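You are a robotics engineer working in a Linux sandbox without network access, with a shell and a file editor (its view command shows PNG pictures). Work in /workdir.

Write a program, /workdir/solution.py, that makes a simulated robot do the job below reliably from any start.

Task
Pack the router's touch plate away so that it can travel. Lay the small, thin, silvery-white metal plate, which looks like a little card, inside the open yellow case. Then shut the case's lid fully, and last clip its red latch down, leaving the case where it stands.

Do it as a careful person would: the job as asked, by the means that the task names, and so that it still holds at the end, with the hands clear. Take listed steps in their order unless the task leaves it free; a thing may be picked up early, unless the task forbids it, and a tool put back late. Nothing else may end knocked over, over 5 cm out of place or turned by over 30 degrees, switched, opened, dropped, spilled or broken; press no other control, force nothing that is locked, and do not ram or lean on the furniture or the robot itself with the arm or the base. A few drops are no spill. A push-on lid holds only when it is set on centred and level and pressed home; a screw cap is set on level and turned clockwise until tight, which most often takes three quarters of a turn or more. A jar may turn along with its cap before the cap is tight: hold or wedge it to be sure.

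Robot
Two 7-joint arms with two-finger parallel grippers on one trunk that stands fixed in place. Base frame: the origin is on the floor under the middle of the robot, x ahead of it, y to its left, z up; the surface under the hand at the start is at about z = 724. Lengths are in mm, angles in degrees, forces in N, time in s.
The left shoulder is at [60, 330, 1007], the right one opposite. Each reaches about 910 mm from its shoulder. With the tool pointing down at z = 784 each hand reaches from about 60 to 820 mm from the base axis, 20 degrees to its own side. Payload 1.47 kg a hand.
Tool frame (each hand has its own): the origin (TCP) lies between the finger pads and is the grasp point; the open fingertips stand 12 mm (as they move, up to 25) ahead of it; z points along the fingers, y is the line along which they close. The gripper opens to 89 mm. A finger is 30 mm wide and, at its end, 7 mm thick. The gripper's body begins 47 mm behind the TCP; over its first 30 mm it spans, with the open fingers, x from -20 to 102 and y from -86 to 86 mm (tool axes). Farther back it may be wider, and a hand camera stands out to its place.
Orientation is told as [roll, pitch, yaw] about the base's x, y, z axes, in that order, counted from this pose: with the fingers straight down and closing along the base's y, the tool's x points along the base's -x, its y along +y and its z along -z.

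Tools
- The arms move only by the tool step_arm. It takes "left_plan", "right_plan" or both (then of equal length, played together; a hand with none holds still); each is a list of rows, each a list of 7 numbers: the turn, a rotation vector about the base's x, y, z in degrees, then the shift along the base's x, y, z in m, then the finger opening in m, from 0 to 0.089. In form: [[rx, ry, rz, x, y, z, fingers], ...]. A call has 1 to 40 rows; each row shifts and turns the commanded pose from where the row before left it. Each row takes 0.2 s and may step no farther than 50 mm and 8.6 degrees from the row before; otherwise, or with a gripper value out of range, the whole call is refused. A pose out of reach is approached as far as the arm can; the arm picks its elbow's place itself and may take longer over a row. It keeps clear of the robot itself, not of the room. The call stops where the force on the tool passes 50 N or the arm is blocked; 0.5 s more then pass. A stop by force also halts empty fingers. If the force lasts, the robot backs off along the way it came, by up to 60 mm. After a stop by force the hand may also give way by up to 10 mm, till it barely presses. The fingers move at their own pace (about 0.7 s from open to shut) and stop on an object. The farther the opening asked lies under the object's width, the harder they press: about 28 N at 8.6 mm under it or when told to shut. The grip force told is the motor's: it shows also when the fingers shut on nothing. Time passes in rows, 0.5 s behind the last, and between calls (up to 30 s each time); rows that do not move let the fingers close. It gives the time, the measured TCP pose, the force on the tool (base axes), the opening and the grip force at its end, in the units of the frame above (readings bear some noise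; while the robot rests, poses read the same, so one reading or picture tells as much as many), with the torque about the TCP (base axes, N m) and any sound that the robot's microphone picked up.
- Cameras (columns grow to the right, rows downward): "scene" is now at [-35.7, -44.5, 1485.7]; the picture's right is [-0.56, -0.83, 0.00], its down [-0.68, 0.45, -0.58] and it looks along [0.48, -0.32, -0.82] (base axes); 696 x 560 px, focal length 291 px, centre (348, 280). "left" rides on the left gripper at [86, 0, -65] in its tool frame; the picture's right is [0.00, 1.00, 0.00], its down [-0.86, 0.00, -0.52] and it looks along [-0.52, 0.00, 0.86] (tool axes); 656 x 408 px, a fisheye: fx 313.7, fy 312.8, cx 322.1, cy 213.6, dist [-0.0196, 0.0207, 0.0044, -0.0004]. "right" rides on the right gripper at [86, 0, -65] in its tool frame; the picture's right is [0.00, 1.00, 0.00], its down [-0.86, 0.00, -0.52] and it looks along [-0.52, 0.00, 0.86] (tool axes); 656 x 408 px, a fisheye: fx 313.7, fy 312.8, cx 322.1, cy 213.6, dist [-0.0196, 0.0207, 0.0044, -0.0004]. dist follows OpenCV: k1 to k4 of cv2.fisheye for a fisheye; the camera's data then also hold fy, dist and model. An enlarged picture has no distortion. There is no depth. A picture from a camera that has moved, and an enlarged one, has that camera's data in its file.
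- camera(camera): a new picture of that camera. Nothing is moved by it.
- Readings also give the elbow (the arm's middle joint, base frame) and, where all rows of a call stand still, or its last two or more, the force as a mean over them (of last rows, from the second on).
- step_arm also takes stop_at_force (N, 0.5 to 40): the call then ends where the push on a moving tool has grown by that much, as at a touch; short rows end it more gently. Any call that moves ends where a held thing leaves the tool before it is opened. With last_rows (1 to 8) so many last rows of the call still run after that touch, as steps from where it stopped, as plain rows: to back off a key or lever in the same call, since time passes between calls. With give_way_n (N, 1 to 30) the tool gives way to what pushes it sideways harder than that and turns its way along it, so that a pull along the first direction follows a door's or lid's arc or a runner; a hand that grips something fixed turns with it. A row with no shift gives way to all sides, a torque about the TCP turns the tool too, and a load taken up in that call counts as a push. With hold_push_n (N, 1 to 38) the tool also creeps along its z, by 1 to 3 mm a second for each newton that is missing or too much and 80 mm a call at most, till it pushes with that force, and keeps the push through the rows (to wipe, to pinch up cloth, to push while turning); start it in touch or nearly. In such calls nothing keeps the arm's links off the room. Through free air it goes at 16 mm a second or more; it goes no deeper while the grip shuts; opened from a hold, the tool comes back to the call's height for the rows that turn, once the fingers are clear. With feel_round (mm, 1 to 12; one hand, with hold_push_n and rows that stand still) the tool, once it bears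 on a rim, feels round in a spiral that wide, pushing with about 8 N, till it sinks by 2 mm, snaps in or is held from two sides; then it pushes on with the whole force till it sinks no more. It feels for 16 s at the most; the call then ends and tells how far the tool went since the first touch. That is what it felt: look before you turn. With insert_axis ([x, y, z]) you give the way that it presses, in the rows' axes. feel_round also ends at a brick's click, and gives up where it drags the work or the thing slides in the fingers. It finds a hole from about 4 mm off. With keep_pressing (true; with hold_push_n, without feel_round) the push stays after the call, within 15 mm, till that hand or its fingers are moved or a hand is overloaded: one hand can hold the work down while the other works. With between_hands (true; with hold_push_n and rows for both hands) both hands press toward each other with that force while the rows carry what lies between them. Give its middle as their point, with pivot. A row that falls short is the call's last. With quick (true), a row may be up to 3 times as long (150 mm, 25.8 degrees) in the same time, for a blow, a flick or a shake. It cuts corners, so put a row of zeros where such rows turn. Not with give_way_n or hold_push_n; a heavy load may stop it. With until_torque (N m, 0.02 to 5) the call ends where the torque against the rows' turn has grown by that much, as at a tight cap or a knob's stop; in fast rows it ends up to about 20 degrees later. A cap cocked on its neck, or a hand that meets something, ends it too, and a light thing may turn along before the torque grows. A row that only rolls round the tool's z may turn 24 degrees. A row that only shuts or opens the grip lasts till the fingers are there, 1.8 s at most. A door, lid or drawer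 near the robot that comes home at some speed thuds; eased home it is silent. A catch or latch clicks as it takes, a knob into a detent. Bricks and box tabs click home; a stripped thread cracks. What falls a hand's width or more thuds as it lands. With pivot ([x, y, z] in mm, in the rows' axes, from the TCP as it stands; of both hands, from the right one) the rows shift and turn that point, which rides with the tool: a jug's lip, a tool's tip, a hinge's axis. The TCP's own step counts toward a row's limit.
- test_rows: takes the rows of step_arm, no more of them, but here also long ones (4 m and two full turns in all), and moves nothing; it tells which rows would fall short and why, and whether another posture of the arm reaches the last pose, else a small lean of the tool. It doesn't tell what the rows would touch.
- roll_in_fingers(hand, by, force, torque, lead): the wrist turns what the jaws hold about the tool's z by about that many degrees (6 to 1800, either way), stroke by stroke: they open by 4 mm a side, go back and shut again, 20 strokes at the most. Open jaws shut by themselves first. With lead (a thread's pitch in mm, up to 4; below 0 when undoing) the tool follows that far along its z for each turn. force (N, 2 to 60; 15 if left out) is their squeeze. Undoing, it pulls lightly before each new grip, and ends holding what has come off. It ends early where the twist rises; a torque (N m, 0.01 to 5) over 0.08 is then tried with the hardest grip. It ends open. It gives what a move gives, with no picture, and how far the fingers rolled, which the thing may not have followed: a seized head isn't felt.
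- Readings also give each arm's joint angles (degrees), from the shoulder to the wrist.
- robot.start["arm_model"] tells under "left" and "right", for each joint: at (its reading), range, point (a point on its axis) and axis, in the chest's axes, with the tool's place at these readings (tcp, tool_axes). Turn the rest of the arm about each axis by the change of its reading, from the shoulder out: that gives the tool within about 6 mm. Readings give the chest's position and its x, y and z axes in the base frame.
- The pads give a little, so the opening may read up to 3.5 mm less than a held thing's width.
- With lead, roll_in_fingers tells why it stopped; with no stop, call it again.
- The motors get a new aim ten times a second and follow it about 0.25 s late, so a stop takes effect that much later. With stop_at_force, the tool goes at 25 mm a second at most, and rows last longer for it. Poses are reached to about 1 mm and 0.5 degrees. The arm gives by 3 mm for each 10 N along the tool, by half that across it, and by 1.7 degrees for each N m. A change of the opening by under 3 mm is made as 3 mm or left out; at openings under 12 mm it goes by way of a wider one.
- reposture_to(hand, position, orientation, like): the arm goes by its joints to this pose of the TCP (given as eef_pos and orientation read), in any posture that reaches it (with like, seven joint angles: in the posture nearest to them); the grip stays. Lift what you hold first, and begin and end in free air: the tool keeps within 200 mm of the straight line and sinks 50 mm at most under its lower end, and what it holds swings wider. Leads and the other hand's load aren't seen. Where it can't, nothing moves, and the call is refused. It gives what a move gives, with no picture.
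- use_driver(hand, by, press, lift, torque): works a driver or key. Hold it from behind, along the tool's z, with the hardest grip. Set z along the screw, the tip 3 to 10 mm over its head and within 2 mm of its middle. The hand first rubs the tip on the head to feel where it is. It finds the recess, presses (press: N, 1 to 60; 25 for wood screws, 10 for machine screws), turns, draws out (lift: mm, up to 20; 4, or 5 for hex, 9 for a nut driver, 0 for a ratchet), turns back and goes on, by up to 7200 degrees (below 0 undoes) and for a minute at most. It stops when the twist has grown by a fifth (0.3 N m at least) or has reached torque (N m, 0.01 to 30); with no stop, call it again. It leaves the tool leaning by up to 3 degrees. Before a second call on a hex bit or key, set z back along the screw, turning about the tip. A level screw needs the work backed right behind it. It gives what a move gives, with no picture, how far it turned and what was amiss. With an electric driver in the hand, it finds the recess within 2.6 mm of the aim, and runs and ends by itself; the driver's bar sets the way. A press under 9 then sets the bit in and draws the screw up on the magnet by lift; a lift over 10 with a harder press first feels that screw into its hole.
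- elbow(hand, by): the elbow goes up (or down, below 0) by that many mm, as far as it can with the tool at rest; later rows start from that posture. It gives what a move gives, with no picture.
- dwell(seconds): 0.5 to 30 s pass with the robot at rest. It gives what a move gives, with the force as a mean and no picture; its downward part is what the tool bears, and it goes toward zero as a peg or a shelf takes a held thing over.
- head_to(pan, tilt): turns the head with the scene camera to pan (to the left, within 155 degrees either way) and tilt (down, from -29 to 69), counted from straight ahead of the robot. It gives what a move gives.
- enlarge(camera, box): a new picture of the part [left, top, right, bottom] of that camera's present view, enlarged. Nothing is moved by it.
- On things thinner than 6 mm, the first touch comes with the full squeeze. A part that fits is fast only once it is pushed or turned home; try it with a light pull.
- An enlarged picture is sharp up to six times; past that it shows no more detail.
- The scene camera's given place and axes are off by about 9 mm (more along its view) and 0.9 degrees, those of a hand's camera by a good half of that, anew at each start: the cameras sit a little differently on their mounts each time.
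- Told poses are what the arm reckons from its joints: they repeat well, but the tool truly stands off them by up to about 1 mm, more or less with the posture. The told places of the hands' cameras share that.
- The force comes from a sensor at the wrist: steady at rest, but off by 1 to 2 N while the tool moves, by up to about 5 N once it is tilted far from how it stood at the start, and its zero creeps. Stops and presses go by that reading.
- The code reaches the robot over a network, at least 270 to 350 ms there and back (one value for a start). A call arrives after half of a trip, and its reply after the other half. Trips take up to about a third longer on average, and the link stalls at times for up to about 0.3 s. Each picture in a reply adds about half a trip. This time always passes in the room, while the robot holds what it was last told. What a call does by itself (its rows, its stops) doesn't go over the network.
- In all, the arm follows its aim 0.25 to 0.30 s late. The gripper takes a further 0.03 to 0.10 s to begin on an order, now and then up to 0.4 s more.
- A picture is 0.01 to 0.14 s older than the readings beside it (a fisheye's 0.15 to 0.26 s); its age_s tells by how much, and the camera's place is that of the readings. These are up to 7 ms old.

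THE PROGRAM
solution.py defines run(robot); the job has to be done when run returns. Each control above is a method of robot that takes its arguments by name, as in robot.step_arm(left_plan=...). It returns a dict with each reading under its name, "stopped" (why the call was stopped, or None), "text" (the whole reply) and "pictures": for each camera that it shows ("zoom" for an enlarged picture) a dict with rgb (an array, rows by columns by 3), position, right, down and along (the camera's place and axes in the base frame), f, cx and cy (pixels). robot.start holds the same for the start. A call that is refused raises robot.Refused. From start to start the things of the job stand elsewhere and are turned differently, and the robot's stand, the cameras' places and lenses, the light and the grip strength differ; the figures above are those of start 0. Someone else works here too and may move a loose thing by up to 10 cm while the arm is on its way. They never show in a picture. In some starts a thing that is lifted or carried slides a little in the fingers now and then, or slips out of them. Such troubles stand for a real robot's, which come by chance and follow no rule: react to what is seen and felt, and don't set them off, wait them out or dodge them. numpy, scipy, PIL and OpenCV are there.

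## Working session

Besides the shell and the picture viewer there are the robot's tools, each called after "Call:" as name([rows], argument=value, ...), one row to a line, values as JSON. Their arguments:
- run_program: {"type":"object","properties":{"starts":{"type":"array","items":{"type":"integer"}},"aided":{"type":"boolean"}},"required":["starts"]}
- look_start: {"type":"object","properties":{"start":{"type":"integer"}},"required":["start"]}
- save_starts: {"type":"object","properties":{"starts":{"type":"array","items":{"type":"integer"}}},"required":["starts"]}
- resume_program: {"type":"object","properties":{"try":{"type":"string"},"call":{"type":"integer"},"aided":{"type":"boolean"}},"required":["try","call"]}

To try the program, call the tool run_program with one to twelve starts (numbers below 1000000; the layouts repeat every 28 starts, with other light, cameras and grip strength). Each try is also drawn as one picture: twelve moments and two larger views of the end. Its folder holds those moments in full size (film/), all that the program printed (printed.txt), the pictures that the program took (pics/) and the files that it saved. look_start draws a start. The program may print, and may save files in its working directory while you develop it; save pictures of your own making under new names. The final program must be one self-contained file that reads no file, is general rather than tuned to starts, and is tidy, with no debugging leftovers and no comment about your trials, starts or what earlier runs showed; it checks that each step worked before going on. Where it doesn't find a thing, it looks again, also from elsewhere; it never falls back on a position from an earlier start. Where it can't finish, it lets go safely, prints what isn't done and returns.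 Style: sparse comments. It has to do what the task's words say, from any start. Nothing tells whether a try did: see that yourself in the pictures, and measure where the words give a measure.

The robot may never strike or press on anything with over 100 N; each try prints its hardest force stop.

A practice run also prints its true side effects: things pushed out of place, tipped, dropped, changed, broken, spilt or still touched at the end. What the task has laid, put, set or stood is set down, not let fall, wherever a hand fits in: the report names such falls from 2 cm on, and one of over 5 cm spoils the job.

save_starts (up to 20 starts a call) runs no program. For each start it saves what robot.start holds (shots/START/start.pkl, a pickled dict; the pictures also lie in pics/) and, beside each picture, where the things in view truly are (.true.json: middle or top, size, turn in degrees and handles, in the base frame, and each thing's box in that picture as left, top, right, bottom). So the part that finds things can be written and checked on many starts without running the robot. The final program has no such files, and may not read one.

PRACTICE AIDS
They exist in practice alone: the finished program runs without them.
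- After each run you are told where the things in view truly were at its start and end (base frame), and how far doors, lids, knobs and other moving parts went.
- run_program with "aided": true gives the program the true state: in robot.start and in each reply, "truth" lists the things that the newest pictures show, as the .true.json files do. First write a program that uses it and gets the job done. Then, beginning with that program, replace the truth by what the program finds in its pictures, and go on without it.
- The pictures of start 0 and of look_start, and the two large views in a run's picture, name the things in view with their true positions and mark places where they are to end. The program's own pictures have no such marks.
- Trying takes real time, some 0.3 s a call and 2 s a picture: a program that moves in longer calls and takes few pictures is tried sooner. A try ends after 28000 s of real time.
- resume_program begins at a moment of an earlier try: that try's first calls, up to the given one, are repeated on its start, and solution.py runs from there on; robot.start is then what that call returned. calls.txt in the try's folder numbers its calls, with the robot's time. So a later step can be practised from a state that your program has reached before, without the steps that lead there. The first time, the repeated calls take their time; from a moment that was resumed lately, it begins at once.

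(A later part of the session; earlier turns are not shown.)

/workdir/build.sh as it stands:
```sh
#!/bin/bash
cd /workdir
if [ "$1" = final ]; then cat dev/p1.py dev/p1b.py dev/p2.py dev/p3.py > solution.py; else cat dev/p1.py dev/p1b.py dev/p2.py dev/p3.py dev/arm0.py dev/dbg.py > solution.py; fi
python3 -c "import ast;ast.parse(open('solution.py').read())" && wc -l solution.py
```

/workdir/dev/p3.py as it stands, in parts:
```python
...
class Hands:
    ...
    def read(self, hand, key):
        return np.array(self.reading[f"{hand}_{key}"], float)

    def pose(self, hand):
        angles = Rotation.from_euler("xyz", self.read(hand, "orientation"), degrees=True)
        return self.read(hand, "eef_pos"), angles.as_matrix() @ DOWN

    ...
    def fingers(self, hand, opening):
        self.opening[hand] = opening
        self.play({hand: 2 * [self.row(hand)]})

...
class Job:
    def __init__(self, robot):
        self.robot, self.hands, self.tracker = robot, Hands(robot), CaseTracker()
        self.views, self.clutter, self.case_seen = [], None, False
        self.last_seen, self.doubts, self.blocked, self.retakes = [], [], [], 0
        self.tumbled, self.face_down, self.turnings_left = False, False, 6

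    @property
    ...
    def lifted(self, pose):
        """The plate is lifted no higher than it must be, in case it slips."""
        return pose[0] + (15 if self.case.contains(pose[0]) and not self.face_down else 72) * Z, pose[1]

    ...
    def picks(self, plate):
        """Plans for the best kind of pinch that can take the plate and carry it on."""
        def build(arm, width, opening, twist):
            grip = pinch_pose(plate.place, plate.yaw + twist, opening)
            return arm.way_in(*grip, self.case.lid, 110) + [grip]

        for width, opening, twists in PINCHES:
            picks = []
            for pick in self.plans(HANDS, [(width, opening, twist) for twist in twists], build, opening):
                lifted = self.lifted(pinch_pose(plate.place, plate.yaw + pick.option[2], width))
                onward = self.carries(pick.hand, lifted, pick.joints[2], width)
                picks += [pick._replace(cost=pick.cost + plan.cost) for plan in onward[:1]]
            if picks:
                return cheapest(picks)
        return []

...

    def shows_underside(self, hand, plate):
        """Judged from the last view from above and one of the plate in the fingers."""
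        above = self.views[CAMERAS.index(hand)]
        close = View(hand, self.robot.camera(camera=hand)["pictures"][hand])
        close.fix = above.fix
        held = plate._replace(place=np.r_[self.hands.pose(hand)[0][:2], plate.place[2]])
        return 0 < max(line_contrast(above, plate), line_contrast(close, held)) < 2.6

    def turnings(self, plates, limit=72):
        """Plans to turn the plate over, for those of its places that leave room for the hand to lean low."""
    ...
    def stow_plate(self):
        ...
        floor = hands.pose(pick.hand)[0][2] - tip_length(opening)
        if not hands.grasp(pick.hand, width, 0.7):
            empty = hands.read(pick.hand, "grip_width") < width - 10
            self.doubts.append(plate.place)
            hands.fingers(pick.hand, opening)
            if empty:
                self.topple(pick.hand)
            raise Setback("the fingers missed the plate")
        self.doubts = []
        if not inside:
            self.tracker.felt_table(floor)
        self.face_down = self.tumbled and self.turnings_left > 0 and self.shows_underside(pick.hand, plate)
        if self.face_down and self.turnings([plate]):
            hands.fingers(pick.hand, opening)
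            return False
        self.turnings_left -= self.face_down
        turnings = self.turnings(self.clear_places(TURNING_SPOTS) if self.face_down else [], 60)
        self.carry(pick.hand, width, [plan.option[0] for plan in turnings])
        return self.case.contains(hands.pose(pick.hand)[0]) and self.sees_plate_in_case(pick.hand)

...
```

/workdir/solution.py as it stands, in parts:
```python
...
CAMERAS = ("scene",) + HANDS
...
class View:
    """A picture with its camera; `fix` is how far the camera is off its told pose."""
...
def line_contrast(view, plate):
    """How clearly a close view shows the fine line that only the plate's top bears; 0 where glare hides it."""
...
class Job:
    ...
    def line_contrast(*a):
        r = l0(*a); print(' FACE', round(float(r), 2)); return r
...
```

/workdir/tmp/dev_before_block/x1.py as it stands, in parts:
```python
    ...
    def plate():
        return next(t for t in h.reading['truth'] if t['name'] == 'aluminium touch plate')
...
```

```bash
cd /workdir && python3 - <<'E'
s=open('dev/p3.py').read()
def rep(a,b):
    global s
    assert s.count(a)==1,a
    s=s.replace(a,b)
rep('''        self.tumbled, self.face_down, self.turnings_left = False, False, 6
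''','''        self.tumbled, self.face_down, self.turnings_left, self.glare = False, False, 6, []
''')
rep('''                picks += [pick._replace(cost=pick.cost + plan.cost) for plan in onward[:1]]
''','''                dazzled = sum(np.vdot(rotation, lifted[1]) > 1 for rotation in self.glare)
                picks += [pick._replace(cost=pick.cost + plan.cost + 30 * dazzled) for plan in onward[:1]]
''')
rep('''    def shows_underside(self, hand, plate):
        """Judged from the last view from above and one of the plate in the fingers."""
        above = self.views[CAMERAS.index(hand)]
        close = View(hand, self.robot.camera(camera=hand)["pictures"][hand])
        close.fix = above.fix
        held = plate._replace(place=np.r_[self.hands.pose(hand)[0][:2], plate.place[2]])
        return 0 < max(line_contrast(above, plate), line_contrast(close, held)) < 2.6
''','''    def judge_face(self, hand, plate):
        """Tells which face of the held plate is up; False if glare calls for a look from another side."""
        above, (position, rotation) = self.views[CAMERAS.index(hand)], self.hands.pose(hand)
        close = View(hand, self.robot.camera(camera=hand)["pictures"][hand])
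        close.fix = above.fix
        held = plate._replace(place=np.r_[position[:2], plate.place[2]])
        contrast = max(line_contrast(above, plate), line_contrast(close, held))
        self.face_down = 0 < contrast < 2.6
        if contrast == 0:
            self.glare.append(rotation)
        return contrast > 0 or len(self.glare) > 2
''')
rep('''        self.doubts = []
        if not inside:''','''        self.doubts, self.face_down = [], False
        if not inside:''')
rep('''        self.face_down = self.tumbled and self.turnings_left > 0 and self.shows_underside(pick.hand, plate)
        if self.face_down and self.turnings([plate]):
''','''        unsure = self.tumbled and self.turnings_left > 0 and not self.judge_face(pick.hand, plate)
        if unsure or (self.face_down and self.turnings([plate])):
''')
open('dev/p3.py','w').write(s)
E
./build.sh && cat >> solution.py <<'E'

_i0 = Job.__init__
def _init(s, robot):
    _i0(s, robot); s.tumbled = True
Job.__init__ = _init
E
```

```text
1254 solution.py
```

Call:
resume_program(try="035_start2026", call=27, aided=true)

```text
start 2026: the program ran to its end; ended at 585 s after 201 calls; force stops 0; side effects: none; picture: runs/038_start2026/film.png
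truly, at the start (base frame, mm): aluminium touch plate middle [289.0, -95.0, 725.0], turned -44.0 degrees; yellow case top [572.0, -123.0, 728.0], turned 111.0 degrees; tool case lid middle [618.0, -243.0, 853.0], turned to 105.0 degrees (shut 0.0, open 105.0); red case latch middle [621.0, -250.0, 956.0], turned to 80.0 degrees (shut 0.0, open 80.0); orange-ringed surfacing router bit middle [495.0, 160.0, 755.0], turned 180.0 degrees; control box plug middle [600.0, 50.0, 774.0], turned 180.0 degrees; green-ringed dovetail router bit middle [495.0, 190.0, 757.0], turned 180.0 degrees; stick battery middle [565.0, 165.0, 770.0], turned -90.0 degrees; blue-ringed ball router bit middle [495.0, 220.0, 760.0], turned 180.0 degrees; yellow-ringed vee router bit middle [495.0, 250.0, 759.0], turned 180.0 degrees; pencil middle [414.0, -266.0, 728.0], turned 180.0 degrees; beech bit block middle [495.0, 220.0, 739.0], turned 180.0 degrees; yellow tool case middle [571.0, -120.0, 755.0], turned 111.0 degrees; red-ringed straight router bit middle [495.0, 280.0, 761.0], turned 180.0 degrees; router plug middle [686.0, 50.0, 774.0], turned 180.0 degrees; blast gate middle [447.0, -710.0, 1152.0], slid to 0.0 (shut 0.0, open 68.0)
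truly, at the end (base frame, mm): tool case lid middle [576.0, -126.0, 820.0], turned to -0.0 degrees (shut 0.0, open 105.0); red case latch middle [546.0, -49.0, 778.0], turned to 0.0 degrees (shut 0.0, open 80.0); blast gate middle [447.0, -710.0, 1152.0], slid to 0.0 (shut 0.0, open 68.0); Z minus button middle [520.0, 500.0, 782.0], slid to -0.0 (shut 0.0, open 3.0); Probe button middle [520.0, 458.0, 782.0], slid to -0.0 (shut 0.0, open 3.0); Reset button middle [520.0, 422.0, 782.0], slid to -0.0 (shut 0.0, open 3.0); Y minus button middle [520.0, 565.0, 782.0], slid to -0.0 (shut 0.0, open 3.0); extractor switch middle [288.0, -595.0, 665.0], slid to -0.0 (shut 0.0, open 30.0); Park button middle [548.0, 458.0, 782.0], slid to -0.0 (shut 0.0, open 3.0); program dial middle [536.0, 374.0, 788.0], turned to 0.0 degrees (shut 0.0, open 180.0); X plus button middle [548.0, 536.0, 782.0], slid to -0.0 (shut 0.0, open 3.0); Hold button middle [548.0, 422.0, 782.0], slid to -0.0 (shut 0.0, open 3.0)
truly, parts that move: tool case lid turns from 0 (shut) to 105 (open) degrees: 105 at the start, -0 to 105 on the way, -0 at the end; red case latch turns from 0 (shut) to 80 (open) degrees: 80 at the start, 0 to 80 on the way, 0 at the end; blast gate slides from 0 (shut) to 68 (open) mm: 0 at the start, 0 to 0 on the way, 0 at the end; Z minus button slides from 0 (shut) to 3 (open) mm: -0 at the start, -0 to -0 on the way, -0 at the end; Probe button slides from 0 (shut) to 3 (open) mm: -0 at the start, -0 to -0 on the way, -0 at the end; Reset button slides from 0 (shut) to 3 (open) mm: -0 at the start, -0 to -0 on the way, -0 at the end; Y minus button slides from 0 (shut) to 3 (open) mm: -0 at the start, -0 to -0 on the way, -0 at the end; extractor switch slides from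 0 (shut) to 30 (open) mm: -0 at the start, -0 to -0 on the way, -0 at the end
6, 31]   | case [575.0, -125.0, 728.0] 111.0 tilt 0 lid -0.0 latch 0.0 plate [562.0, -119.0, 729.0] -159.0 0
   t=566 step l p=[531.5, -11.4, 851.4] F=[-0.4, -0.1, -0.5] w=0.0 J=[32, 24, 3, 106, 5, 43, 142]   
   t=570 step l p=[237.5, 201.4, 1074.2] F=[0.0, -0.1, 0.0] w=0.0 J=[31, -52, 3, 139, 2, 92, 143]   
   t=573 repo l p=[215.7, 486.3, 1074.0] F=[0.0, -0.4, -0.4] w=0.0 J=[-45, -51, 0, 139, 0, 92, 75]   
   t=574 step l p=[216.1, 485.9, 1073.9] F=[-0.1, -0.2, -0.6] w=88.8 J=[-45, -51, 0, 139, 0, 92, 75]   
   t=576 step r p=[591.6, -252.9, 842.2] F=[-0.6, -0.7, -0.1] w=0.0 J=[8, 16, -5, 123, 42, 33, 36]   
   t=581 step r p=[277.7, -298.1, 1074.5] F=[-0.7, -0.3, 0.2] w=0.0 J=[8, -51, 0, 139, 0, 92, 75]   
   t=583 repo r p=[215.5, -485.4, 1074.2] F=[-0.3, -0.2, -0.3] w=0.0 J=[-45, -51, 0, 139, 0, 92, 75]   
   t=585 step r p=[215.5, -485.2, 1074.4] F=[-0.4, -0.3, -0.1] w=88.8 J=[-45, -51, 0, 139, 0, 92, 75]   
Done: plate in the case, lid shut, latch clipped.
real 1186 cpu 144
.                                                                                                                                                                                                                                                                                                                                                                                                                                                                                                                                                                                                                                                                                                                                                                                                                                                                                                                                                                                                                                                                                                                                                                                                                                                                                                                                                                           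                                                                                                                                                                                 .
```

```bash
cd /workdir && grep -nE "FACE|TOOK|stow_plate|PLANS|PLATES|STOP|thud" runs/038_start2026/printed.txt | cut -c1-200 | head -60; grep -o "plate \[.*" runs/038_start2026/printed.txt | uniq | head -40
```

```text
5: PLATES [(1.25, [309.0, -85.3], 135), (0.15, [517.1, 24.0], 171), (0.13, [742.1, -361.0], 97)] ([310.0, -96.0, 725.0], -46.0, 180)
6: PLANS 4 [(40.1, 'l', (25.0, 44, 0)), (40.4, 'r', (25.0, 44, 180)), (40.5, 'r', (25.0, 44, 0))]
9: TOOK left (25.0, 44, 0) J [59, 11, 0, 123, 0, 46, 14]
11: PLATES [(0.99, [310.4, -96.4], 136), (0.08, [441.0, 33.2], 92), (0.02, [387.0, -113.8], 0)] ([310.0, -96.0, 725.0], -46.0, 180)
14: PLATES [(0.62, [313.2, -98.7], 136), (0.04, [383.9, -133.9], 120), (0.02, [284.9, 26.6], 84)] ([310.0, -96.0, 725.0], -46.0, 180)
17:   t=149 step l p=[312.0, -98.1, 748.5] F=[0.2, -0.1, 0.3] w=43.5 J=[57, 26, 2, 122, -2, 32, 17] STOP stopped in row the force on the tool changed by as much as w  
19: FACE 1.45
20: FACE 1.9
26:   t=168 step l p=[330.1, -59.6, 749.9] F=[0.6, -0.2, 0.7] w=24.8 J=[55, 23, 1, 128, -1, 29, 26] STOP stopped in row the force on the tool changed by as much as w  | case [572.0, -123.0, 728.0] 111
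33: PLATES [(1.01, [326.9, -52.7], 151), (0.14, [743.0, -369.0], 97), (0.1, [515.0, 14.0], 168)] ([328.0, -57.0, 725.0], -30.0, 180)
34: PLANS 2 [(51.6, 'l', (Plate(evidence=np.float64(1.0107725113630295), place=array([326.9, -52.7, 724.8]), yaw=np.float64(150.85786487037421)), 270)), (67.3, 'r', (Plate(evidence=np.float64(1.010772
37: TOOK left (Plate(evidence=np.float64(1.0107725113630295), place=array([326.9, -52.7, 724.8]), yaw=np.float64(150.85786487037421)), 270) J [70, 30, 1, 99, -24, 76, -36]
39: PLATES [(1.01, [328.4, -58.2], 152), (0.1, [202.4, 65.8], 84), (0.03, [349.4, -138.2], 120)] ([328.0, -57.0, 725.0], -30.0, 180)
42: PLATES [(0.32, [328.4, -58.2], 148), (0.04, [361.4, 10.8], 156), (0.04, [311.9, -136.2], 124)] ([328.0, -57.0, 725.0], -30.0, 180)
45:   t=224 step l p=[328.1, -60.1, 747.3] F=[0.5, 0.6, 1.4] w=75.5 J=[58, 35, 9, 108, -35, 63, -30] STOP stopped in row  the force on the tool changed by as much as   
49:   t=238 step l p=[337.7, -41.9, 746.7] F=[-0.8, -0.3, 1.0] w=60.0 J=[-29, 63, 57, 129, 33, 32, -136] STOP stopped in row the force on the tool changed by as much as w  | case [572.0, -123.0, 728.0
59: PLATES [(1.04, [332.4, -48.2], 145), (0.13, [516.9, 15.1], 171), (0.08, [745.0, -378.0], 92)] ([333.0, -53.0, 725.0], -33.0, 0)
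60: PLANS 4 [(39.0, 'r', (25.0, 44, 180)), (39.5, 'l', (25.0, 44, 0)), (39.6, 'r', (25.0, 44, 0))]
63: TOOK right (25.0, 44, 180) J [46, -5, 0, 142, 0, 43, -99]
65: PLATES [(1.18, [333.6, -53.7], 148), (0.16, [458.4, 61.3], 96), (0.04, [446.4, -100.7], 64)] ([333.0, -53.0, 725.0], -33.0, 0)
68: PLATES [(0.84, [333.6, -53.5], 148), (0.11, [458.1, 59.5], 92), (0.04, [353.1, -32.7], 128)] ([333.0, -53.0, 725.0], -33.0, 0)
71:   t=309 step r p=[334.2, -53.4, 747.3] F=[-0.3, -0.3, 0.5] w=44.0 J=[44, 12, 1, 146, 0, 22, -103] STOP stopped in row : the force on the tool changed by as much as  
73: FACE 0.0
74: FACE 0.0
81: PLATES [(1.1, [332.4, -48.3], 148), (0.14, [743.0, -370.7], 100), (0.13, [520.8, 16.5], 168)] ([334.0, -52.0, 725.0], -32.0, 0)
82: PLANS 4 [(39.9, 'l', (25.0, 44, 0)), (40.4, 'r', (25.0, 44, 0)), (70.1, 'r', (25.0, 44, 180))]
85: TOOK left (25.0, 44, 0) J [54, 8, 0, 127, 0, 45, 22]
87: PLATES [(1.02, [335.2, -51.3], 148), (0.03, [456.9, 53.7], 96), (0.01, [221.4, -154.8], 100)] ([334.0, -52.0, 725.0], -32.0, 0)
90: PLATES [(0.7, [336.6, -52.6], 148), (0.01, [197.2, -76.8], 84), (0.01, [438.7, -67.8], 116)] ([334.0, -52.0, 725.0], -32.0, 0)
93:   t=370 step l p=[335.8, -51.6, 748.4] F=[0.2, -0.1, 0.4] w=44.5 J=[52, 22, 2, 129, -2, 28, 23] STOP stopped in row the force on the tool changed by as much as w  
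95: FACE 16.75
96: FACE 9.39
102:   t=396 step l p=[556.6, -121.2, 754.3] F=[0.2, 0.0, 0.3] w=24.8 J=[30, 57, 19, 69, -19, 57, -107] STOP stopped in row the force on the tool changed by as much as w  | case [572.0, -123.0, 728.0]
106: PLATES [(0.45, [561.9, -122.2], 20), (0.09, [489.9, -32.2], 176), (0.06, [519.9, -27.7], 8)] ([560.0, -119.0, 729.0], -159.0, 0)
112: PLANS 4 [(7.1, 'r', (1, 90, 15)), (10.3, 'r', (1, 90, 0)), (11.3, 'r', (-1, 90, 0))]
115: TOOK right (1, 90, 15) J [-1, 1, -1, 115, 22, 57, -32]
126: PLANS 51 [(9.5, 'r', (0, 50, 0)), (10.0, 'r', (0, 50, -12)), (10.0, 'r', (0, 50, 12))]
129: TOOK right (0, 50, 0) J [-1, 26, -1, 82, 23, 82, 62]
141: PLANS 12 [(33.8, 'r', (0, 15, -20)), (34.2, 'r', (0, 25, -20)), (35.0, 'r', (0, 15, 0))]
144: TOOK right (0, 15, -20) J [5, 16, -1, 124, 41, 32, 37]
147: PLANS 35 [(24.0, 'l', (0, 8, 0)), (24.5, 'l', (0, 8, -10)), (27.9, 'l', (0, 8, 10))]
150: TOOK left (0, 8, 0) J [34, 17, 0, 106, 6, 51, 140]
plate [310.0, -96.0, 725.0] -46.0 180
plate [310.0, -95.0, 726.0] -44.0 180
plate [310.0, -95.0, 797.0] -44.0 180
plate [309.0, -95.0, 798.0] -44.0 180
plate [328.0, -57.0, 755.0] -30.0 180
plate [328.0, -57.0, 733.0] -30.0 180
plate [328.0, -57.0, 726.0] -30.0 180
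plate [328.0, -57.0, 725.0] -30.0 180
plate [329.0, -58.0, 726.0] -30.0 180
plate [325.0, -63.0, 758.0] -30.0 80
plate [326.0, -63.0, 752.0] -30.0 80
plate [326.0, -63.0, 747.0] -30.0 80
plate [333.0, -53.0, 725.0] -33.0 0
plate [334.0, -52.0, 726.0] -32.0 0
plate [334.0, -52.0, 725.0] -32.0 0
plate [334.0, -50.0, 725.0] -32.0 0
plate [334.0, -49.0, 797.0] -32.0 0
plate [434.0, -79.0, 797.0] -87.0 0
plate [559.0, -120.0, 758.0] -159.0 0
plate [559.0, -119.0, 735.0] -159.0 0
plate [560.0, -119.0, 729.0] -159.0 0
plate [561.0, -119.0, 730.0] -159.0 0
plate [560.0, -118.0, 730.0] -159.0 0
plate [560.0, -118.0, 729.0] -159.0 0
plate [562.0, -119.0, 729.0] -159.0 0
```

```bash
cd /workdir && ./build.sh final && cp solution.py tmp/final_v3.py && diff tmp/final_v2.py solution.py; awk 'length>120' solution.py | wc -l; python3 -m pyflakes solution.py 2>&1 | head; grep -nE "truth|open\(|pickle|import time" solution.py
```

```text
1184 solution.py
706c706
<         self.tumbled, self.face_down, self.turnings_left = False, False, 6
---
>         self.tumbled, self.face_down, self.turnings_left, self.glare = False, False, 6, []
793,794c793,794
<     def plates_near(self, place, span):
<         return merge_sightings(sight_plates(self.views, place, span, 1.5, self.case), self.case)
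---
>     def plates_near(self, views, place, span):
>         return merge_sightings(sight_plates(views, place, span, 1.5, self.case), self.case)
818c818
<             near = self.plates_near(plate.place, 300)
---
>             near = self.plates_near(self.views, plate.place, 300)
889c889,890
<                 picks += [pick._replace(cost=pick.cost + plan.cost) for plan in onward[:1]]
---
>                 dazzled = sum(np.vdot(rotation, lifted[1]) > 1 for rotation in self.glare)
>                 picks += [pick._replace(cost=pick.cost + plan.cost + 30 * dazzled) for plan in onward[:1]]
944,946c945,947
<     def shows_underside(self, hand, plate):
<         """Judged from the last view from above and one of the plate in the fingers."""
<         above = self.views[CAMERAS.index(hand)]
---
>     def judge_face(self, hand, plate):
>         """Tells which face of the held plate is up; False if glare calls for a look from another side."""
>         above, (position, rotation) = self.views[CAMERAS.index(hand)], self.hands.pose(hand)
949,950c950,955
<         held = plate._replace(place=np.r_[self.hands.pose(hand)[0][:2], plate.place[2]])
<         return 0 < max(line_contrast(above, plate), line_contrast(close, held)) < 2.6
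---
>         held = plate._replace(place=np.r_[position[:2], plate.place[2]])
>         contrast = max(line_contrast(above, plate), line_contrast(close, held))
>         self.face_down = 0 < contrast < 2.6
>         if contrast == 0:
>             self.glare.append(rotation)
>         return contrast > 0 or len(self.glare) > 2
1008c1013
<         self.doubts = []
---
>         self.doubts, self.face_down = [], False
1011,1012c1016,1017
<         self.face_down = self.tumbled and self.turnings_left > 0 and self.shows_underside(pick.hand, plate)
<         if self.face_down and self.turnings([plate]):
---
>         unsure = self.tumbled and self.turnings_left > 0 and not self.judge_face(pick.hand, plate)
>         if unsure or (self.face_down and self.turnings([plate])):
1018c1023,1027
<         hands.play({pick.hand: 8 * [hands.row(pick.hand, 14 * Z)]})
---
>         return self.case.contains(hands.pose(pick.hand)[0]) and self.sees_plate_in_case(pick.hand)
> 
>     def sees_plate_in_case(self, hand):
>         """Judged by the camera of the hand over the case alone, as its arm may stand in the others' view."""
>         self.hands.play({hand: 8 * [self.hands.row(hand, 14 * Z)]})
1020c1029,1030
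<         return any(p.evidence > 0.1 and self.case.contains(p.place) for p in self.plates_near(self.case.origin, 240))
---
>         plates = self.plates_near([self.views[CAMERAS.index(hand)]], self.case.origin, 240)
>         return any(plate.evidence > 0.15 and self.case.contains(plate.place) for plate in plates)
0
python3.13: No module named pyflakes
```

Call:
run_program(starts=[2054,2030,2031,2032,2033,2034,2035,2036,2037,2038])

```text
start 2054: the program ran to its end; ended at 290 s after 113 calls; force stops 0; side effects: none; picture: runs/039_start2054/film.png
truly, at the start (base frame, mm): aluminium touch plate middle [289.0, -95.0, 725.0], turned -43.0 degrees; yellow case top [572.0, -123.0, 728.0], turned 111.0 degrees; tool case lid middle [618.0, -243.0, 853.0], turned to 105.0 degrees (shut 0.0, open 105.0); red case latch middle [621.0, -249.0, 956.0], turned to 80.0 degrees (shut 0.0, open 80.0)
truly, at the end (base frame, mm): tool case lid middle [570.0, -122.0, 820.0], turned to -0.0 degrees (shut 0.0, open 105.0); red case latch middle [540.0, -44.0, 778.0], turned to 0.0 degrees (shut 0.0, open 80.0); blast gate middle [447.0, -710.0, 1152.0], slid to 0.0 (shut 0.0, open 68.0); Z minus button middle [520.0, 500.0, 782.0], slid to -0.0 (shut 0.0, open 3.0); Probe button middle [520.0, 458.0, 782.0], slid to -0.0 (shut 0.0, open 3.0); Reset button middle [520.0, 422.0, 782.0], slid to -0.0 (shut 0.0, open 3.0); Y minus button middle [520.0, 565.0, 782.0], slid to -0.0 (shut 0.0, open 3.0); extractor switch middle [288.0, -595.0, 665.0], slid to -0.0 (shut 0.0, open 30.0); Park button middle [548.0, 458.0, 782.0], slid to -0.0 (shut 0.0, open 3.0); program dial middle [536.0, 374.0, 788.0], turned to 0.0 degrees (shut 0.0, open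 180.0); X plus button middle [548.0, 536.0, 782.0], slid to -0.0 (shut 0.0, open 3.0); Hold button middle [548.0, 422.0, 782.0], slid to -0.0 (shut 0.0, open 3.0)
truly, parts that move: tool case lid turns from 0 (shut) to 105 (open) degrees: 105 at the start, -0 to 105 on the way, -0 at the end; red case latch turns from 0 (shut) to 80 (open) degrees: 80 at the start, 0 to 80 on the way, 0 at the end; Z minus button slides from 0 (shut) to 3 (open) mm: -0 at the start, -0 to -0 on the way, -0 at the end; Probe button slides from 0 (shut) to 3 (open) mm: -0 at the start, -0 to -0 on the way, -0 at the end; Reset button slides from 0 (shut) to 3 (open) mm: -0 at the start, -0 to -0 on the way, -0 at the end; Y minus button slides from 0 (shut) to 3 (open) mm: -0 at the start, -0 to -0 on the way, -0 at the end; Park button slides from 0 (shut) to 3 (open) mm: -0 at the start, -0 to -0 on the way, -0 at the end; program dial turns from 0 (shut) to 180 (open) degrees: 0 at the start, 0 to 0 on the way, 0 at the end
Done: plate in the case, lid shut, latch clipped.

start 2030: the program ran to its end; ended at 292 s after 110 calls; force stops 0; side effects: none; picture: runs/039_start2030/film.png
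truly, at the start (base frame, mm): aluminium touch plate middle [408.0, 85.0, 725.0], turned -179.0 degrees; yellow case top [554.0, -179.0, 728.0], turned -86.0 degrees; tool case lid middle [545.0, -51.0, 853.0], turned to 105.0 degrees (shut 0.0, open 105.0); red case latch middle [544.0, -44.0, 956.0], turned to 80.0 degrees (shut 0.0, open 80.0); orange-ringed surfacing router bit middle [545.0, 160.0, 755.0], turned 180.0 degrees; green-ringed dovetail router bit middle [545.0, 190.0, 757.0], turned 180.0 degrees; blue-ringed ball router bit middle [545.0, 220.0, 760.0], turned 180.0 degrees; stick battery middle [615.0, 165.0, 770.0], turned -90.0 degrees; yellow-ringed vee router bit middle [545.0, 250.0, 759.0], turned 180.0 degrees; control box plug middle [650.0, 50.0, 774.0], turned -180.0 degrees; beech bit block middle [545.0, 220.0, 739.0], turned -180.0 degrees; red-ringed straight router bit middle [545.0, 280.0, 761.0], turned 180.0 degrees
truly, at the end (base frame, mm): tool case lid middle [555.0, -180.0, 820.0], turned to -0.0 degrees (shut 0.0, open 105.0); red case latch middle [562.0, -263.0, 778.0], turned to 0.0 degrees (shut 0.0, open 80.0); blast gate middle [497.0, -710.0, 1152.0], slid to 0.0 (shut 0.0, open 68.0); extractor switch middle [338.0, -595.0, 665.0], slid to -0.0 (shut 0.0, open 30.0)
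truly, parts that move: tool case lid turns from 0 (shut) to 105 (open) degrees: 105 at the start, -0 to 105 on the way, -0 at the end; red case latch turns from 0 (shut) to 80 (open) degrees: 80 at the start, 0 to 80 on the way, 0 at the end; blast gate slides from 0 (shut) to 68 (open) mm: 0 at the start, 0 to 0 on the way, 0 at the end; extractor switch slides from 0 (shut) to 30 (open) mm: -0 at the start, -0 to -0 on the way, -0 at the end; program dial turns from 0 (shut) to 180 (open) degrees: 0 at the start, 0 to 0 on the way, 0 at the end; pliers handle turns from -14 (shut) to 8 (open) degrees: 0 at the start, 0 to 0 on the way, 0 at the end
Done: plate in the case, lid shut, latch clipped.

start 2031: the program ran to its end; ended at 372 s after 137 calls; force stops 0; side effects: none; picture: runs/039_start2031/film.png
truly, at the start (base frame, mm): aluminium touch plate middle [358.0, 38.0, 725.0], turned 144.0 degrees; yellow case top [374.0, -167.0, 728.0], turned -33.0 degrees; tool case lid middle [267.0, -97.0, 853.0], turned to 105.0 degrees (shut 0.0, open 105.0); red case latch middle [261.0, -93.0, 956.0], turned to 80.0 degrees (shut 0.0, open 80.0); yellow tool case middle [377.0, -169.0, 755.0], turned -33.0 degrees; pencil middle [459.0, -316.0, 728.0], turned 180.0 degrees
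truly, at the end (base frame, mm): tool case lid middle [376.0, -165.0, 820.0], turned to -0.0 degrees (shut 0.0, open 105.0); Y minus button middle [520.0, 515.0, 782.0], slid to -0.0 (shut 0.0, open 3.0); Z minus button middle [520.0, 450.0, 782.0], slid to -0.0 (shut 0.0, open 3.0); Probe button middle [520.0, 408.0, 782.0], slid to -0.0 (shut 0.0, open 3.0); Reset button middle [520.0, 372.0, 782.0], slid to -0.0 (shut 0.0, open 3.0); X plus button middle [548.0, 486.0, 782.0], slid to -0.0 (shut 0.0, open 3.0); extractor switch middle [288.0, -645.0, 665.0], slid to -0.0 (shut 0.0, open 30.0); X minus button middle [548.0, 544.0, 782.0], slid to -0.0 (shut 0.0, open 3.0); Park button middle [548.0, 408.0, 782.0], slid to -0.0 (shut 0.0, open 3.0)
truly, parts that move: tool case lid turns from 0 (shut) to 105 (open) degrees: 105 at the start, -0 to 105 on the way, -0 at the end; red case latch turns from 0 (shut) to 80 (open) degrees: 80 at the start, -0 to 80 on the way, -0 at the end; Y minus button slides from 0 (shut) to 3 (open) mm: -0 at the start, -0 to -0 on the way, -0 at the end; Z minus button slides from 0 (shut) to 3 (open) mm: -0 at the start, -0 to -0 on the way, -0 at the end; Probe button slides from 0 (shut) to 3 (open) mm: -0 at the start, -0 to -0 on the way, -0 at the end; Reset button slides from 0 (shut) to 3 (open) mm: -0 at the start, -0 to -0 on the way, -0 at the end; X plus button slides from 0 (shut) to 3 (open) mm: -0 at the start, -0 to -0 on the way, -0 at the end; X minus button slides from 0 (shut) to 3 (open) mm: -0 at the start, -0 to -0 on the way, -0 at the end
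stow_plate: the fingers missed the plate
Done: plate in the case, lid shut, latch clipped.

start 2032: the program ran to its end; ended at 297 s after 116 calls; force stops 0; side effects: none; picture: runs/039_start2032/film.png
truly, at the start (base frame, mm): aluminium touch plate middle [423.0, -46.0, 725.0], turned 15.0 degrees; yellow case top [562.0, -254.0, 728.0], turned 72.0 degrees; tool case lid middle [522.0, -376.0, 853.0], turned to 105.0 degrees (shut 0.0, open 105.0); red case latch middle [520.0, -383.0, 956.0], turned to 80.0 degrees (shut 0.0, open 80.0); pencil middle [510.0, -435.0, 728.0], turned 180.0 degrees; orange-ringed surfacing router bit middle [495.0, 110.0, 755.0], turned 180.0 degrees; control box plug middle [600.0, 0.0, 774.0], turned 180.0 degrees; green-ringed dovetail router bit middle [495.0, 140.0, 757.0], turned 180.0 degrees; stick battery middle [565.0, 115.0, 770.0], turned -90.0 degrees; blue-ringed ball router bit middle [495.0, 170.0, 760.0], turned 180.0 degrees; yellow-ringed vee router bit middle [495.0, 200.0, 759.0], turned 180.0 degrees
truly, at the end (base frame, mm): tool case lid middle [560.0, -253.0, 820.0], turned to -0.0 degrees (shut 0.0, open 105.0); red case latch middle [586.0, -174.0, 778.0], turned to 0.0 degrees (shut 0.0, open 80.0); blast gate middle [447.0, -760.0, 1152.0], slid to 0.0 (shut 0.0, open 68.0); Y minus button middle [520.0, 515.0, 782.0], slid to -0.0 (shut 0.0, open 3.0); Z minus button middle [520.0, 450.0, 782.0], slid to -0.0 (shut 0.0, open 3.0); Probe button middle [520.0, 408.0, 782.0], slid to -0.0 (shut 0.0, open 3.0); Reset button middle [520.0, 372.0, 782.0], slid to -0.0 (shut 0.0, open 3.0); X plus button middle [548.0, 486.0, 782.0], slid to -0.0 (shut 0.0, open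 3.0); extractor switch middle [288.0, -645.0, 665.0], slid to -0.0 (shut 0.0, open 30.0); Park button middle [548.0, 408.0, 782.0], slid to -0.0 (shut 0.0, open 3.0)
truly, parts that move: tool case lid turns from 0 (shut) to 105 (open) degrees: 105 at the start, -0 to 105 on the way, -0 at the end; red case latch turns from 0 (shut) to 80 (open) degrees: 80 at the start, 0 to 80 on the way, 0 at the end; Y minus button slides from 0 (shut) to 3 (open) mm: -0 at the start, -0 to -0 on the way, -0 at the end; Z minus button slides from 0 (shut) to 3 (open) mm: -0 at the start, -0 to -0 on the way, -0 at the end; Probe button slides from 0 (shut) to 3 (open) mm: -0 at the start, -0 to -0 on the way, -0 at the end; Reset button slides from 0 (shut) to 3 (open) mm: -0 at the start, -0 to -0 on the way, -0 at the end; X plus button slides from 0 (shut) to 3 (open) mm: -0 at the start, -0 to -0 on the way, -0 at the end; X minus button slides from 0 (shut) to 3 (open) mm: -0 at the start, -0 to -0 on the way, -0 at the end
Done: plate in the case, lid shut, latch clipped.

start 2033: the program ran to its end; ended at 353 s after 133 calls; force stops 0; side effects: none; picture: runs/039_start2033/film.png
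truly, at the start (base frame, mm): aluminium touch plate middle [331.0, 208.0, 725.0], turned 34.0 degrees; yellow case top [309.0, -43.0, 728.0], turned 45.0 degrees; tool case lid middle [219.0, -134.0, 853.0], turned to 105.0 degrees (shut 0.0, open 105.0); red case latch middle [214.0, -139.0, 956.0], turned to 80.0 degrees (shut 0.0, open 80.0); orange-ringed surfacing router bit middle [495.0, 210.0, 755.0], turned 180.0 degrees; control box plug middle [600.0, 100.0, 774.0], turned 180.0 degrees; green-ringed dovetail router bit middle [495.0, 240.0, 757.0], turned 180.0 degrees; yellow tool case middle [311.0, -41.0, 755.0], turned 45.0 degrees; stick battery middle [565.0, 215.0, 770.0], turned -90.0 degrees; blue-ringed ball router bit middle [495.0, 270.0, 760.0], turned 180.0 degrees; yellow-ringed vee router bit middle [495.0, 300.0, 759.0], turned 180.0 degrees
truly, at the end (base frame, mm): tool case lid middle [315.0, -41.0, 820.0], turned to -0.0 degrees (shut 0.0, open 105.0); red case latch middle [370.0, 21.0, 778.0], turned to -0.0 degrees (shut 0.0, open 80.0); extractor switch middle [288.0, -545.0, 665.0], slid to -0.0 (shut 0.0, open 30.0); Reset button middle [520.0, 472.0, 782.0], slid to -0.0 (shut 0.0, open 3.0); Probe button middle [520.0, 508.0, 782.0], slid to -0.0 (shut 0.0, open 3.0); Z minus button middle [520.0, 550.0, 782.0], slid to -0.0 (shut 0.0, open 3.0); program dial middle [536.0, 424.0, 788.0], turned to 0.0 degrees (shut 0.0, open 180.0); Y minus button middle [520.0, 615.0, 782.0], slid to -0.0 (shut 0.0, open 3.0); Hold button middle [548.0, 472.0, 782.0], slid to -0.0 (shut 0.0, open 3.0); Park button middle [548.0, 508.0, 782.0], slid to -0.0 (shut 0.0, open 3.0); red-ringed straight router bit middle [495.0, 330.0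, 761.0], turned 180.0 degrees
truly, parts that move: tool case lid turns from 0 (shut) to 105 (open) degrees: 105 at the start, -0 to 105 on the way, -0 at the end; red case latch turns from 0 (shut) to 80 (open) degrees: 80 at the start, -0 to 80 on the way, -0 at the end; Reset button slides from 0 (shut) to 3 (open) mm: -0 at the start, -0 to -0 on the way, -0 at the end; Probe button slides from 0 (shut) to 3 (open) mm: -0 at the start, -0 to -0 on the way, -0 at the end; Z minus button slides from 0 (shut) to 3 (open) mm: -0 at the start, -0 to -0 on the way, -0 at the end; program dial turns from 0 (shut) to 180 (open) degrees: 0 at the start, 0 to 0 on the way, 0 at the end; Y minus button slides from 0 (shut) to 3 (open) mm: -0 at the start, -0 to -0 on the way, -0 at the end; Hold button slides from 0 (shut) to 3 (open) mm: -0 at the start, -0 to -0 on the way, -0 at the end
stow_plate: the plate is not where it was seen
Done: plate in the case, lid shut, latch clipped.

start 2034: the program ran to its end; ended at 281 s after 108 calls; force stops 0; side effects: none; picture: runs/039_start2034/film.png
truly, at the start (base frame, mm): aluminium touch plate middle [325.0, 227.0, 725.0], turned -136.0 degrees; yellow case top [304.0, -13.0, 728.0], turned 74.0 degrees; tool case lid middle [269.0, -136.0, 853.0], turned to 105.0 degrees (shut 0.0, open 105.0); red case latch middle [267.0, -143.0, 956.0], turned to 80.0 degrees (shut 0.0, open 80.0); orange-ringed surfacing router bit middle [495.0, 210.0, 755.0], turned 180.0 degrees; green-ringed dovetail router bit middle [495.0, 240.0, 757.0], turned 180.0 degrees; pencil middle [403.0, -216.0, 728.0], turned 180.0 degrees; yellow tool case middle [305.0, -10.0, 755.0], turned 74.0 degrees; stick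 battery middle [565.0, 215.0, 770.0], turned -90.0 degrees; control box plug middle [600.0, 100.0, 774.0], turned 180.0 degrees; blue-ringed ball router bit middle [495.0, 270.0, 760.0], turned 180.0 degrees; yellow-ringed vee router bit middle [495.0, 300.0, 759.0], turned 180.0 degrees; beech bit block middle [495.0, 270.0, 739.0], turned 180.0 degrees; red-ringed straight router bit middle [495.0, 330.0, 761.0], turned 180.0 degrees
truly, at the end (base frame, mm): tool case lid middle [306.0, -12.0, 820.0], turned to -0.0 degrees (shut 0.0, open 105.0); red case latch middle [325.0, 69.0, 778.0], turned to 0.0 degrees (shut 0.0, open 80.0); extractor switch middle [288.0, -545.0, 665.0], slid to -0.0 (shut 0.0, open 30.0); Reset button middle [520.0, 472.0, 782.0], slid to -0.0 (shut 0.0, open 3.0); Probe button middle [520.0, 508.0, 782.0], slid to -0.0 (shut 0.0, open 3.0); Z minus button middle [520.0, 550.0, 782.0], slid to -0.0 (shut 0.0, open 3.0); program dial middle [536.0, 424.0, 788.0], turned to 0.0 degrees (shut 0.0, open 180.0); Y minus button middle [520.0, 615.0, 782.0], slid to -0.0 (shut 0.0, open 3.0); Hold button middle [548.0, 472.0, 782.0], slid to -0.0 (shut 0.0, open 3.0); Park button middle [548.0, 508.0, 782.0], slid to -0.0 (shut 0.0, open 3.0)
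truly, parts that move: tool case lid turns from 0 (shut) to 105 (open) degrees: 105 at the start, -0 to 105 on the way, -0 at the end; red case latch turns from 0 (shut) to 80 (open) degrees: 80 at the start, 0 to 80 on the way, 0 at the end; Reset button slides from 0 (shut) to 3 (open) mm: -0 at the start, -0 to -0 on the way, -0 at the end; Probe button slides from 0 (shut) to 3 (open) mm: -0 at the start, -0 to -0 on the way, -0 at the end; Z minus button slides from 0 (shut) to 3 (open) mm: -0 at the start, -0 to -0 on the way, -0 at the end; program dial turns from 0 (shut) to 180 (open) degrees: 0 at the start, 0 to 0 on the way, 0 at the end; Y minus button slides from 0 (shut) to 3 (open) mm: -0 at the start, -0 to -0 on the way, -0 at the end; Hold button slides from 0 (shut) to 3 (open) mm: -0 at the start, -0 to -0 on the way, -0 at the end
Done: plate in the case, lid shut, latch clipped.

start 2035: the program ran to its end; ended at 361 s after 137 calls; force stops 0; side effects: none; picture: runs/039_start2035/film.png
truly, at the start (base frame, mm): aluminium touch plate middle [307.0, 72.0, 725.0], turned -5.0 degrees; yellow case top [510.0, -210.0, 728.0], turned -70.0 degrees; tool case lid middle [466.0, -90.0, 853.0], turned to 105.0 degrees (shut 0.0, open 105.0); red case latch middle [463.0, -83.0, 956.0], turned to 80.0 degrees (shut 0.0, open 80.0); orange-ringed surfacing router bit middle [495.0, 160.0, 755.0], turned 180.0 degrees; green-ringed dovetail router bit middle [495.0, 190.0, 757.0], turned 180.0 degrees; control box plug middle [600.0, 50.0, 774.0], turned -180.0 degrees; stick battery middle [565.0, 165.0, 770.0], turned -90.0 degrees; blue-ringed ball router bit middle [495.0, 220.0, 760.0], turned 180.0 degrees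; yellow-ringed vee router bit middle [495.0, 250.0, 759.0], turned 180.0 degrees; beech bit block middle [495.0, 220.0, 739.0], turned -180.0 degrees; red-ringed straight router bit middle [495.0, 280.0, 761.0], turned 180.0 degrees; router plug middle [686.0, 50.0, 774.0], turned -180.0 degrees; control box cord middle [576.0, 206.0, 740.0]; yellow tool case middle [511.0, -213.0, 755.0], turned -70.0 degrees
truly, at the end (base frame, mm): tool case lid middle [511.0, -211.0, 820.0], turned to -0.0 degrees (shut 0.0, open 105.0); red case latch middle [540.0, -289.0, 778.0], turned to 0.0 degrees (shut 0.0, open 80.0); Z minus button middle [520.0, 500.0, 782.0], slid to -0.0 (shut 0.0, open 3.0); Probe button middle [520.0, 458.0, 782.0], slid to -0.0 (shut 0.0, open 3.0); Reset button middle [520.0, 422.0, 782.0], slid to -0.0 (shut 0.0, open 3.0); Y minus button middle [520.0, 565.0, 782.0], slid to -0.0 (shut 0.0, open 3.0); extractor switch middle [288.0, -595.0, 665.0], slid to -0.0 (shut 0.0, open 30.0); Park button middle [548.0, 458.0, 782.0], slid to -0.0 (shut 0.0, open 3.0); program dial middle [536.0, 374.0, 788.0], turned to 0.0 degrees (shut 0.0, open 180.0); X plus button middle [548.0, 536.0, 782.0], slid to -0.0 (shut 0.0, open 3.0); Hold button middle [548.0, 422.0, 782.0], slid to -0.0 (shut 0.0, open 3.0)
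truly, parts that move: tool case lid turns from 0 (shut) to 105 (open) degrees: 105 at the start, -0 to 105 on the way, -0 at the end; red case latch turns from 0 (shut) to 80 (open) degrees: 80 at the start, 0 to 80 on the way, 0 at the end; Z minus button slides from 0 (shut) to 3 (open) mm: -0 at the start, -0 to -0 on the way, -0 at the end; Probe button slides from 0 (shut) to 3 (open) mm: -0 at the start, -0 to -0 on the way, -0 at the end; Reset button slides from 0 (shut) to 3 (open) mm: -0 at the start, -0 to -0 on the way, -0 at the end; Y minus button slides from 0 (shut) to 3 (open) mm: -0 at the start, -0 to -0 on the way, -0 at the end; Park button slides from 0 (shut) to 3 (open) mm: -0 at the start, -0 to -0 on the way, -0 at the end; program dial turns from 0 (shut) to 180 (open) degrees: 0 at the start, 0 to 0 on the way, 0 at the end
stow_plate: the fingers missed the plate
Done: plate in the case, lid shut, latch clipped.

start 2036: the program ran to its end; ended at 443 s after 161 calls; force stops 0; side effects: none; picture: runs/039_start2036/film.png
truly, at the start (base frame, mm): aluminium touch plate middle [292.0, -186.0, 725.0], turned 73.0 degrees; yellow case top [528.0, -84.0, 728.0], turned 110.0 degrees; tool case lid middle [571.0, -205.0, 853.0], turned to 105.0 degrees (shut 0.0, open 105.0); red case latch middle [574.0, -211.0, 956.0], turned to 80.0 degrees (shut 0.0, open 80.0); blast gate middle [447.0, -660.0, 1152.0], slid to 0.0 (shut 0.0, open 68.0); orange-ringed surfacing router bit middle [495.0, 210.0, 755.0], turned 180.0 degrees; control box plug middle [600.0, 100.0, 774.0], turned -180.0 degrees; green-ringed dovetail router bit middle [495.0, 240.0, 757.0], turned 180.0 degrees; stick battery middle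 [565.0, 215.0, 770.0], turned -90.0 degrees; yellow tool case middle [527.0, -81.0, 755.0], turned 110.0 degrees; blue-ringed ball router bit middle [495.0, 270.0, 760.0], turned 180.0 degrees; yellow-ringed vee router bit middle [495.0, 300.0, 759.0], turned 180.0 degrees; beech bit block middle [495.0, 270.0, 739.0], turned -180.0 degrees; router plug middle [686.0, 100.0, 774.0], turned -180.0 degrees; pencil middle [510.0, -380.0, 728.0], turned 180.0 degrees; red-ringed straight router bit middle [495.0, 330.0, 761.0], turned 180.0 degrees
truly, at the end (base frame, mm): tool case lid middle [529.0, -84.0, 820.0], turned to -0.0 degrees (shut 0.0, open 105.0); red case latch middle [498.0, -7.0, 778.0], turned to -0.0 degrees (shut 0.0, open 80.0); blast gate middle [447.0, -660.0, 1152.0], slid to 0.0 (shut 0.0, open 68.0); extractor switch middle [288.0, -545.0, 665.0], slid to -0.0 (shut 0.0, open 30.0); Reset button middle [520.0, 472.0, 782.0], slid to -0.0 (shut 0.0, open 3.0); Probe button middle [520.0, 508.0, 782.0], slid to -0.0 (shut 0.0, open 3.0); Z minus button middle [520.0, 550.0, 782.0], slid to -0.0 (shut 0.0, open 3.0); program dial middle [536.0, 424.0, 788.0], turned to 0.0 degrees (shut 0.0, open 180.0); Hold button middle [548.0, 472.0, 782.0], slid to -0.0 (shut 0.0, open 3.0); Park button middle [548.0, 508.0, 782.0], slid to -0.0 (shut 0.0, open 3.0); red-ringed straight router bit middle [495.0, 330.0, 761.0], turned 180.0 degrees
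truly, parts that move: tool case lid turns from 0 (shut) to 105 (open) degrees: 105 at the start, -0 to 105 on the way, -0 at the end; red case latch turns from 0 (shut) to 80 (open) degrees: 80 at the start, -0 to 80 on the way, -0 at the end; blast gate slides from 0 (shut) to 68 (open) mm: 0 at the start, 0 to 0 on the way, 0 at the end; Reset button slides from 0 (shut) to 3 (open) mm: -0 at the start, -0 to -0 on the way, -0 at the end; Probe button slides from 0 (shut) to 3 (open) mm: -0 at the start, -0 to -0 on the way, -0 at the end; Z minus button slides from 0 (shut) to 3 (open) mm: -0 at the start, -0 to -0 on the way, -0 at the end; program dial turns from 0 (shut) to 180 (open) degrees: 0 at the start, 0 to 0 on the way, 0 at the end; Y minus button slides from 0 (shut) to 3 (open) mm: -0 at the start, -0 to -0 on the way, -0 at the end
stow_plate: the fingers missed the plate
stow_plate: what was held has slipped from the fingers
Done: plate in the case, lid shut, latch clipped.

start 2037: the program ran to its end; ended at 311 s after 117 calls; force stops 0; side effects: none; picture: runs/039_start2037/film.png
truly, at the start (base frame, mm): aluminium touch plate middle [390.0, 217.0, 725.0], turned 138.0 degrees; yellow case top [468.0, -24.0, 728.0], turned -27.0 degrees; tool case lid middle [354.0, 35.0, 853.0], turned to 105.0 degrees (shut 0.0, open 105.0); red case latch middle [348.0, 38.0, 956.0], turned to 80.0 degrees (shut 0.0, open 80.0); orange-ringed surfacing router bit middle [495.0, 210.0, 755.0], turned 180.0 degrees; green-ringed dovetail router bit middle [495.0, 240.0, 757.0], turned 180.0 degrees; blue-ringed ball router bit middle [495.0, 270.0, 760.0], turned 180.0 degrees; yellow-ringed vee router bit middle [495.0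, 300.0, 759.0], turned 180.0 degrees; stick battery middle [565.0, 215.0, 770.0], turned -90.0 degrees; yellow tool case middle [471.0, -26.0, 755.0], turned -27.0 degrees; red-ringed straight router bit middle [495.0, 330.0, 761.0], turned 180.0 degrees; pencil middle [420.0, -216.0, 728.0], turned 180.0 degrees; control box plug middle [600.0, 100.0, 774.0], turned 180.0 degrees; beech bit block middle [495.0, 270.0, 739.0], turned 180.0 degrees
truly, at the end (base frame, mm): tool case lid middle [471.0, -26.0, 820.0], turned to -0.0 degrees (shut 0.0, open 105.0); extractor switch middle [288.0, -545.0, 665.0], slid to -0.0 (shut 0.0, open 30.0); Reset button middle [520.0, 472.0, 782.0], slid to -0.0 (shut 0.0, open 3.0); Probe button middle [520.0, 508.0, 782.0], slid to -0.0 (shut 0.0, open 3.0); Z minus button middle [520.0, 550.0, 782.0], slid to -0.0 (shut 0.0, open 3.0); program dial middle [536.0, 424.0, 788.0], turned to 0.0 degrees (shut 0.0, open 180.0); Y minus button middle [520.0, 615.0, 782.0], slid to -0.0 (shut 0.0, open 3.0); Hold button middle [548.0, 472.0, 782.0], slid to -0.0 (shut 0.0, open 3.0); Park button middle [548.0, 508.0, 782.0], slid to -0.0 (shut 0.0, open 3.0)
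truly, parts that move: tool case lid turns from 0 (shut) to 105 (open) degrees: 105 at the start, -0 to 105 on the way, -0 at the end; red case latch turns from 0 (shut) to 80 (open) degrees: 80 at the start, -0 to 80 on the way, -0 at the end; Reset button slides from 0 (shut) to 3 (open) mm: -0 at the start, -0 to -0 on the way, -0 at the end; Probe button slides from 0 (shut) to 3 (open) mm: -0 at the start, -0 to -0 on the way, -0 at the end; Z minus button slides from 0 (shut) to 3 (open) mm: -0 at the start, -0 to -0 on the way, -0 at the end; program dial turns from 0 (shut) to 180 (open) degrees: 0 at the start, 0 to 0 on the way, 0 at the end; Y minus button slides from 0 (shut) to 3 (open) mm: -0 at the start, -0 to -0 on the way, -0 at the end; Hold button slides from 0 (shut) to 3 (open) mm: -0 at the start, -0 to -0 on the way, -0 at the end
Done: plate in the case, lid shut, latch clipped.

start 2038: the program ran to its end; ended at 365 s after 143 calls; force stops 0; side effects: none; picture: runs/039_start2038/film.png
truly, at the start (base frame, mm): aluminium touch plate middle [341.0, 260.0, 725.0], turned -67.0 degrees; yellow case top [300.0, 128.0, 728.0], turned 166.0 degrees; tool case lid middle [425.0, 97.0, 853.0], turned to 105.0 degrees (shut 0.0, open 105.0); red case latch middle [431.0, 96.0, 956.0], turned to 80.0 degrees (shut 0.0, open 80.0)
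truly, at the end (base frame, mm): tool case lid middle [297.0, 128.0, 820.0], turned to -0.0 degrees (shut 0.0, open 105.0); red case latch middle [217.0, 150.0, 778.0], turned to 0.0 degrees (shut 0.0, open 80.0); blast gate middle [447.0, -710.0, 1152.0], slid to 0.0 (shut 0.0, open 68.0); Z minus button middle [520.0, 500.0, 782.0], slid to -0.0 (shut 0.0, open 3.0); Probe button middle [520.0, 458.0, 782.0], slid to -0.0 (shut 0.0, open 3.0); Reset button middle [520.0, 422.0, 782.0], slid to -0.0 (shut 0.0, open 3.0); Y minus button middle [520.0, 565.0, 782.0], slid to -0.0 (shut 0.0, open 3.0); extractor switch middle [288.0, -595.0, 665.0], slid to -0.0 (shut 0.0, open 30.0); Park button middle [548.0, 458.0, 782.0], slid to -0.0 (shut 0.0, open 3.0); program dial middle [536.0, 374.0, 788.0], turned to 0.0 degrees (shut 0.0, open 180.0); X plus button middle [548.0, 536.0, 782.0], slid to -0.0 (shut 0.0, open 3.0); pencil middle [388.0, -266.0, 728.0], turned 180.0 degrees; Hold button middle [548.0, 422.0, 782.0], slid to -0.0 (shut 0.0, open 3.0)
truly, parts that move: tool case lid turns from 0 (shut) to 105 (open) degrees: 105 at the start, -0 to 105 on the way, -0 at the end; red case latch turns from 0 (shut) to 80 (open) degrees: 80 at the start, 0 to 80 on the way, 0 at the end; Z minus button slides from 0 (shut) to 3 (open) mm: -0 at the start, -0 to -0 on the way, -0 at the end; Probe button slides from 0 (shut) to 3 (open) mm: -0 at the start, -0 to -0 on the way, -0 at the end; Reset button slides from 0 (shut) to 3 (open) mm: -0 at the start, -0 to -0 on the way, -0 at the end; Y minus button slides from 0 (shut) to 3 (open) mm: -0 at the start, -0 to -0 on the way, -0 at the end; Park button slides from 0 (shut) to 3 (open) mm: -0 at the start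, -0 to -0 on the way, -0 at the end; program dial turns from 0 (shut) to 180 (open) degrees: 0 at the start, 0 to 0 on the way, 0 at the end
stow_plate: the fingers missed the plate
Done: plate in the case, lid shut, latch clipped.
```

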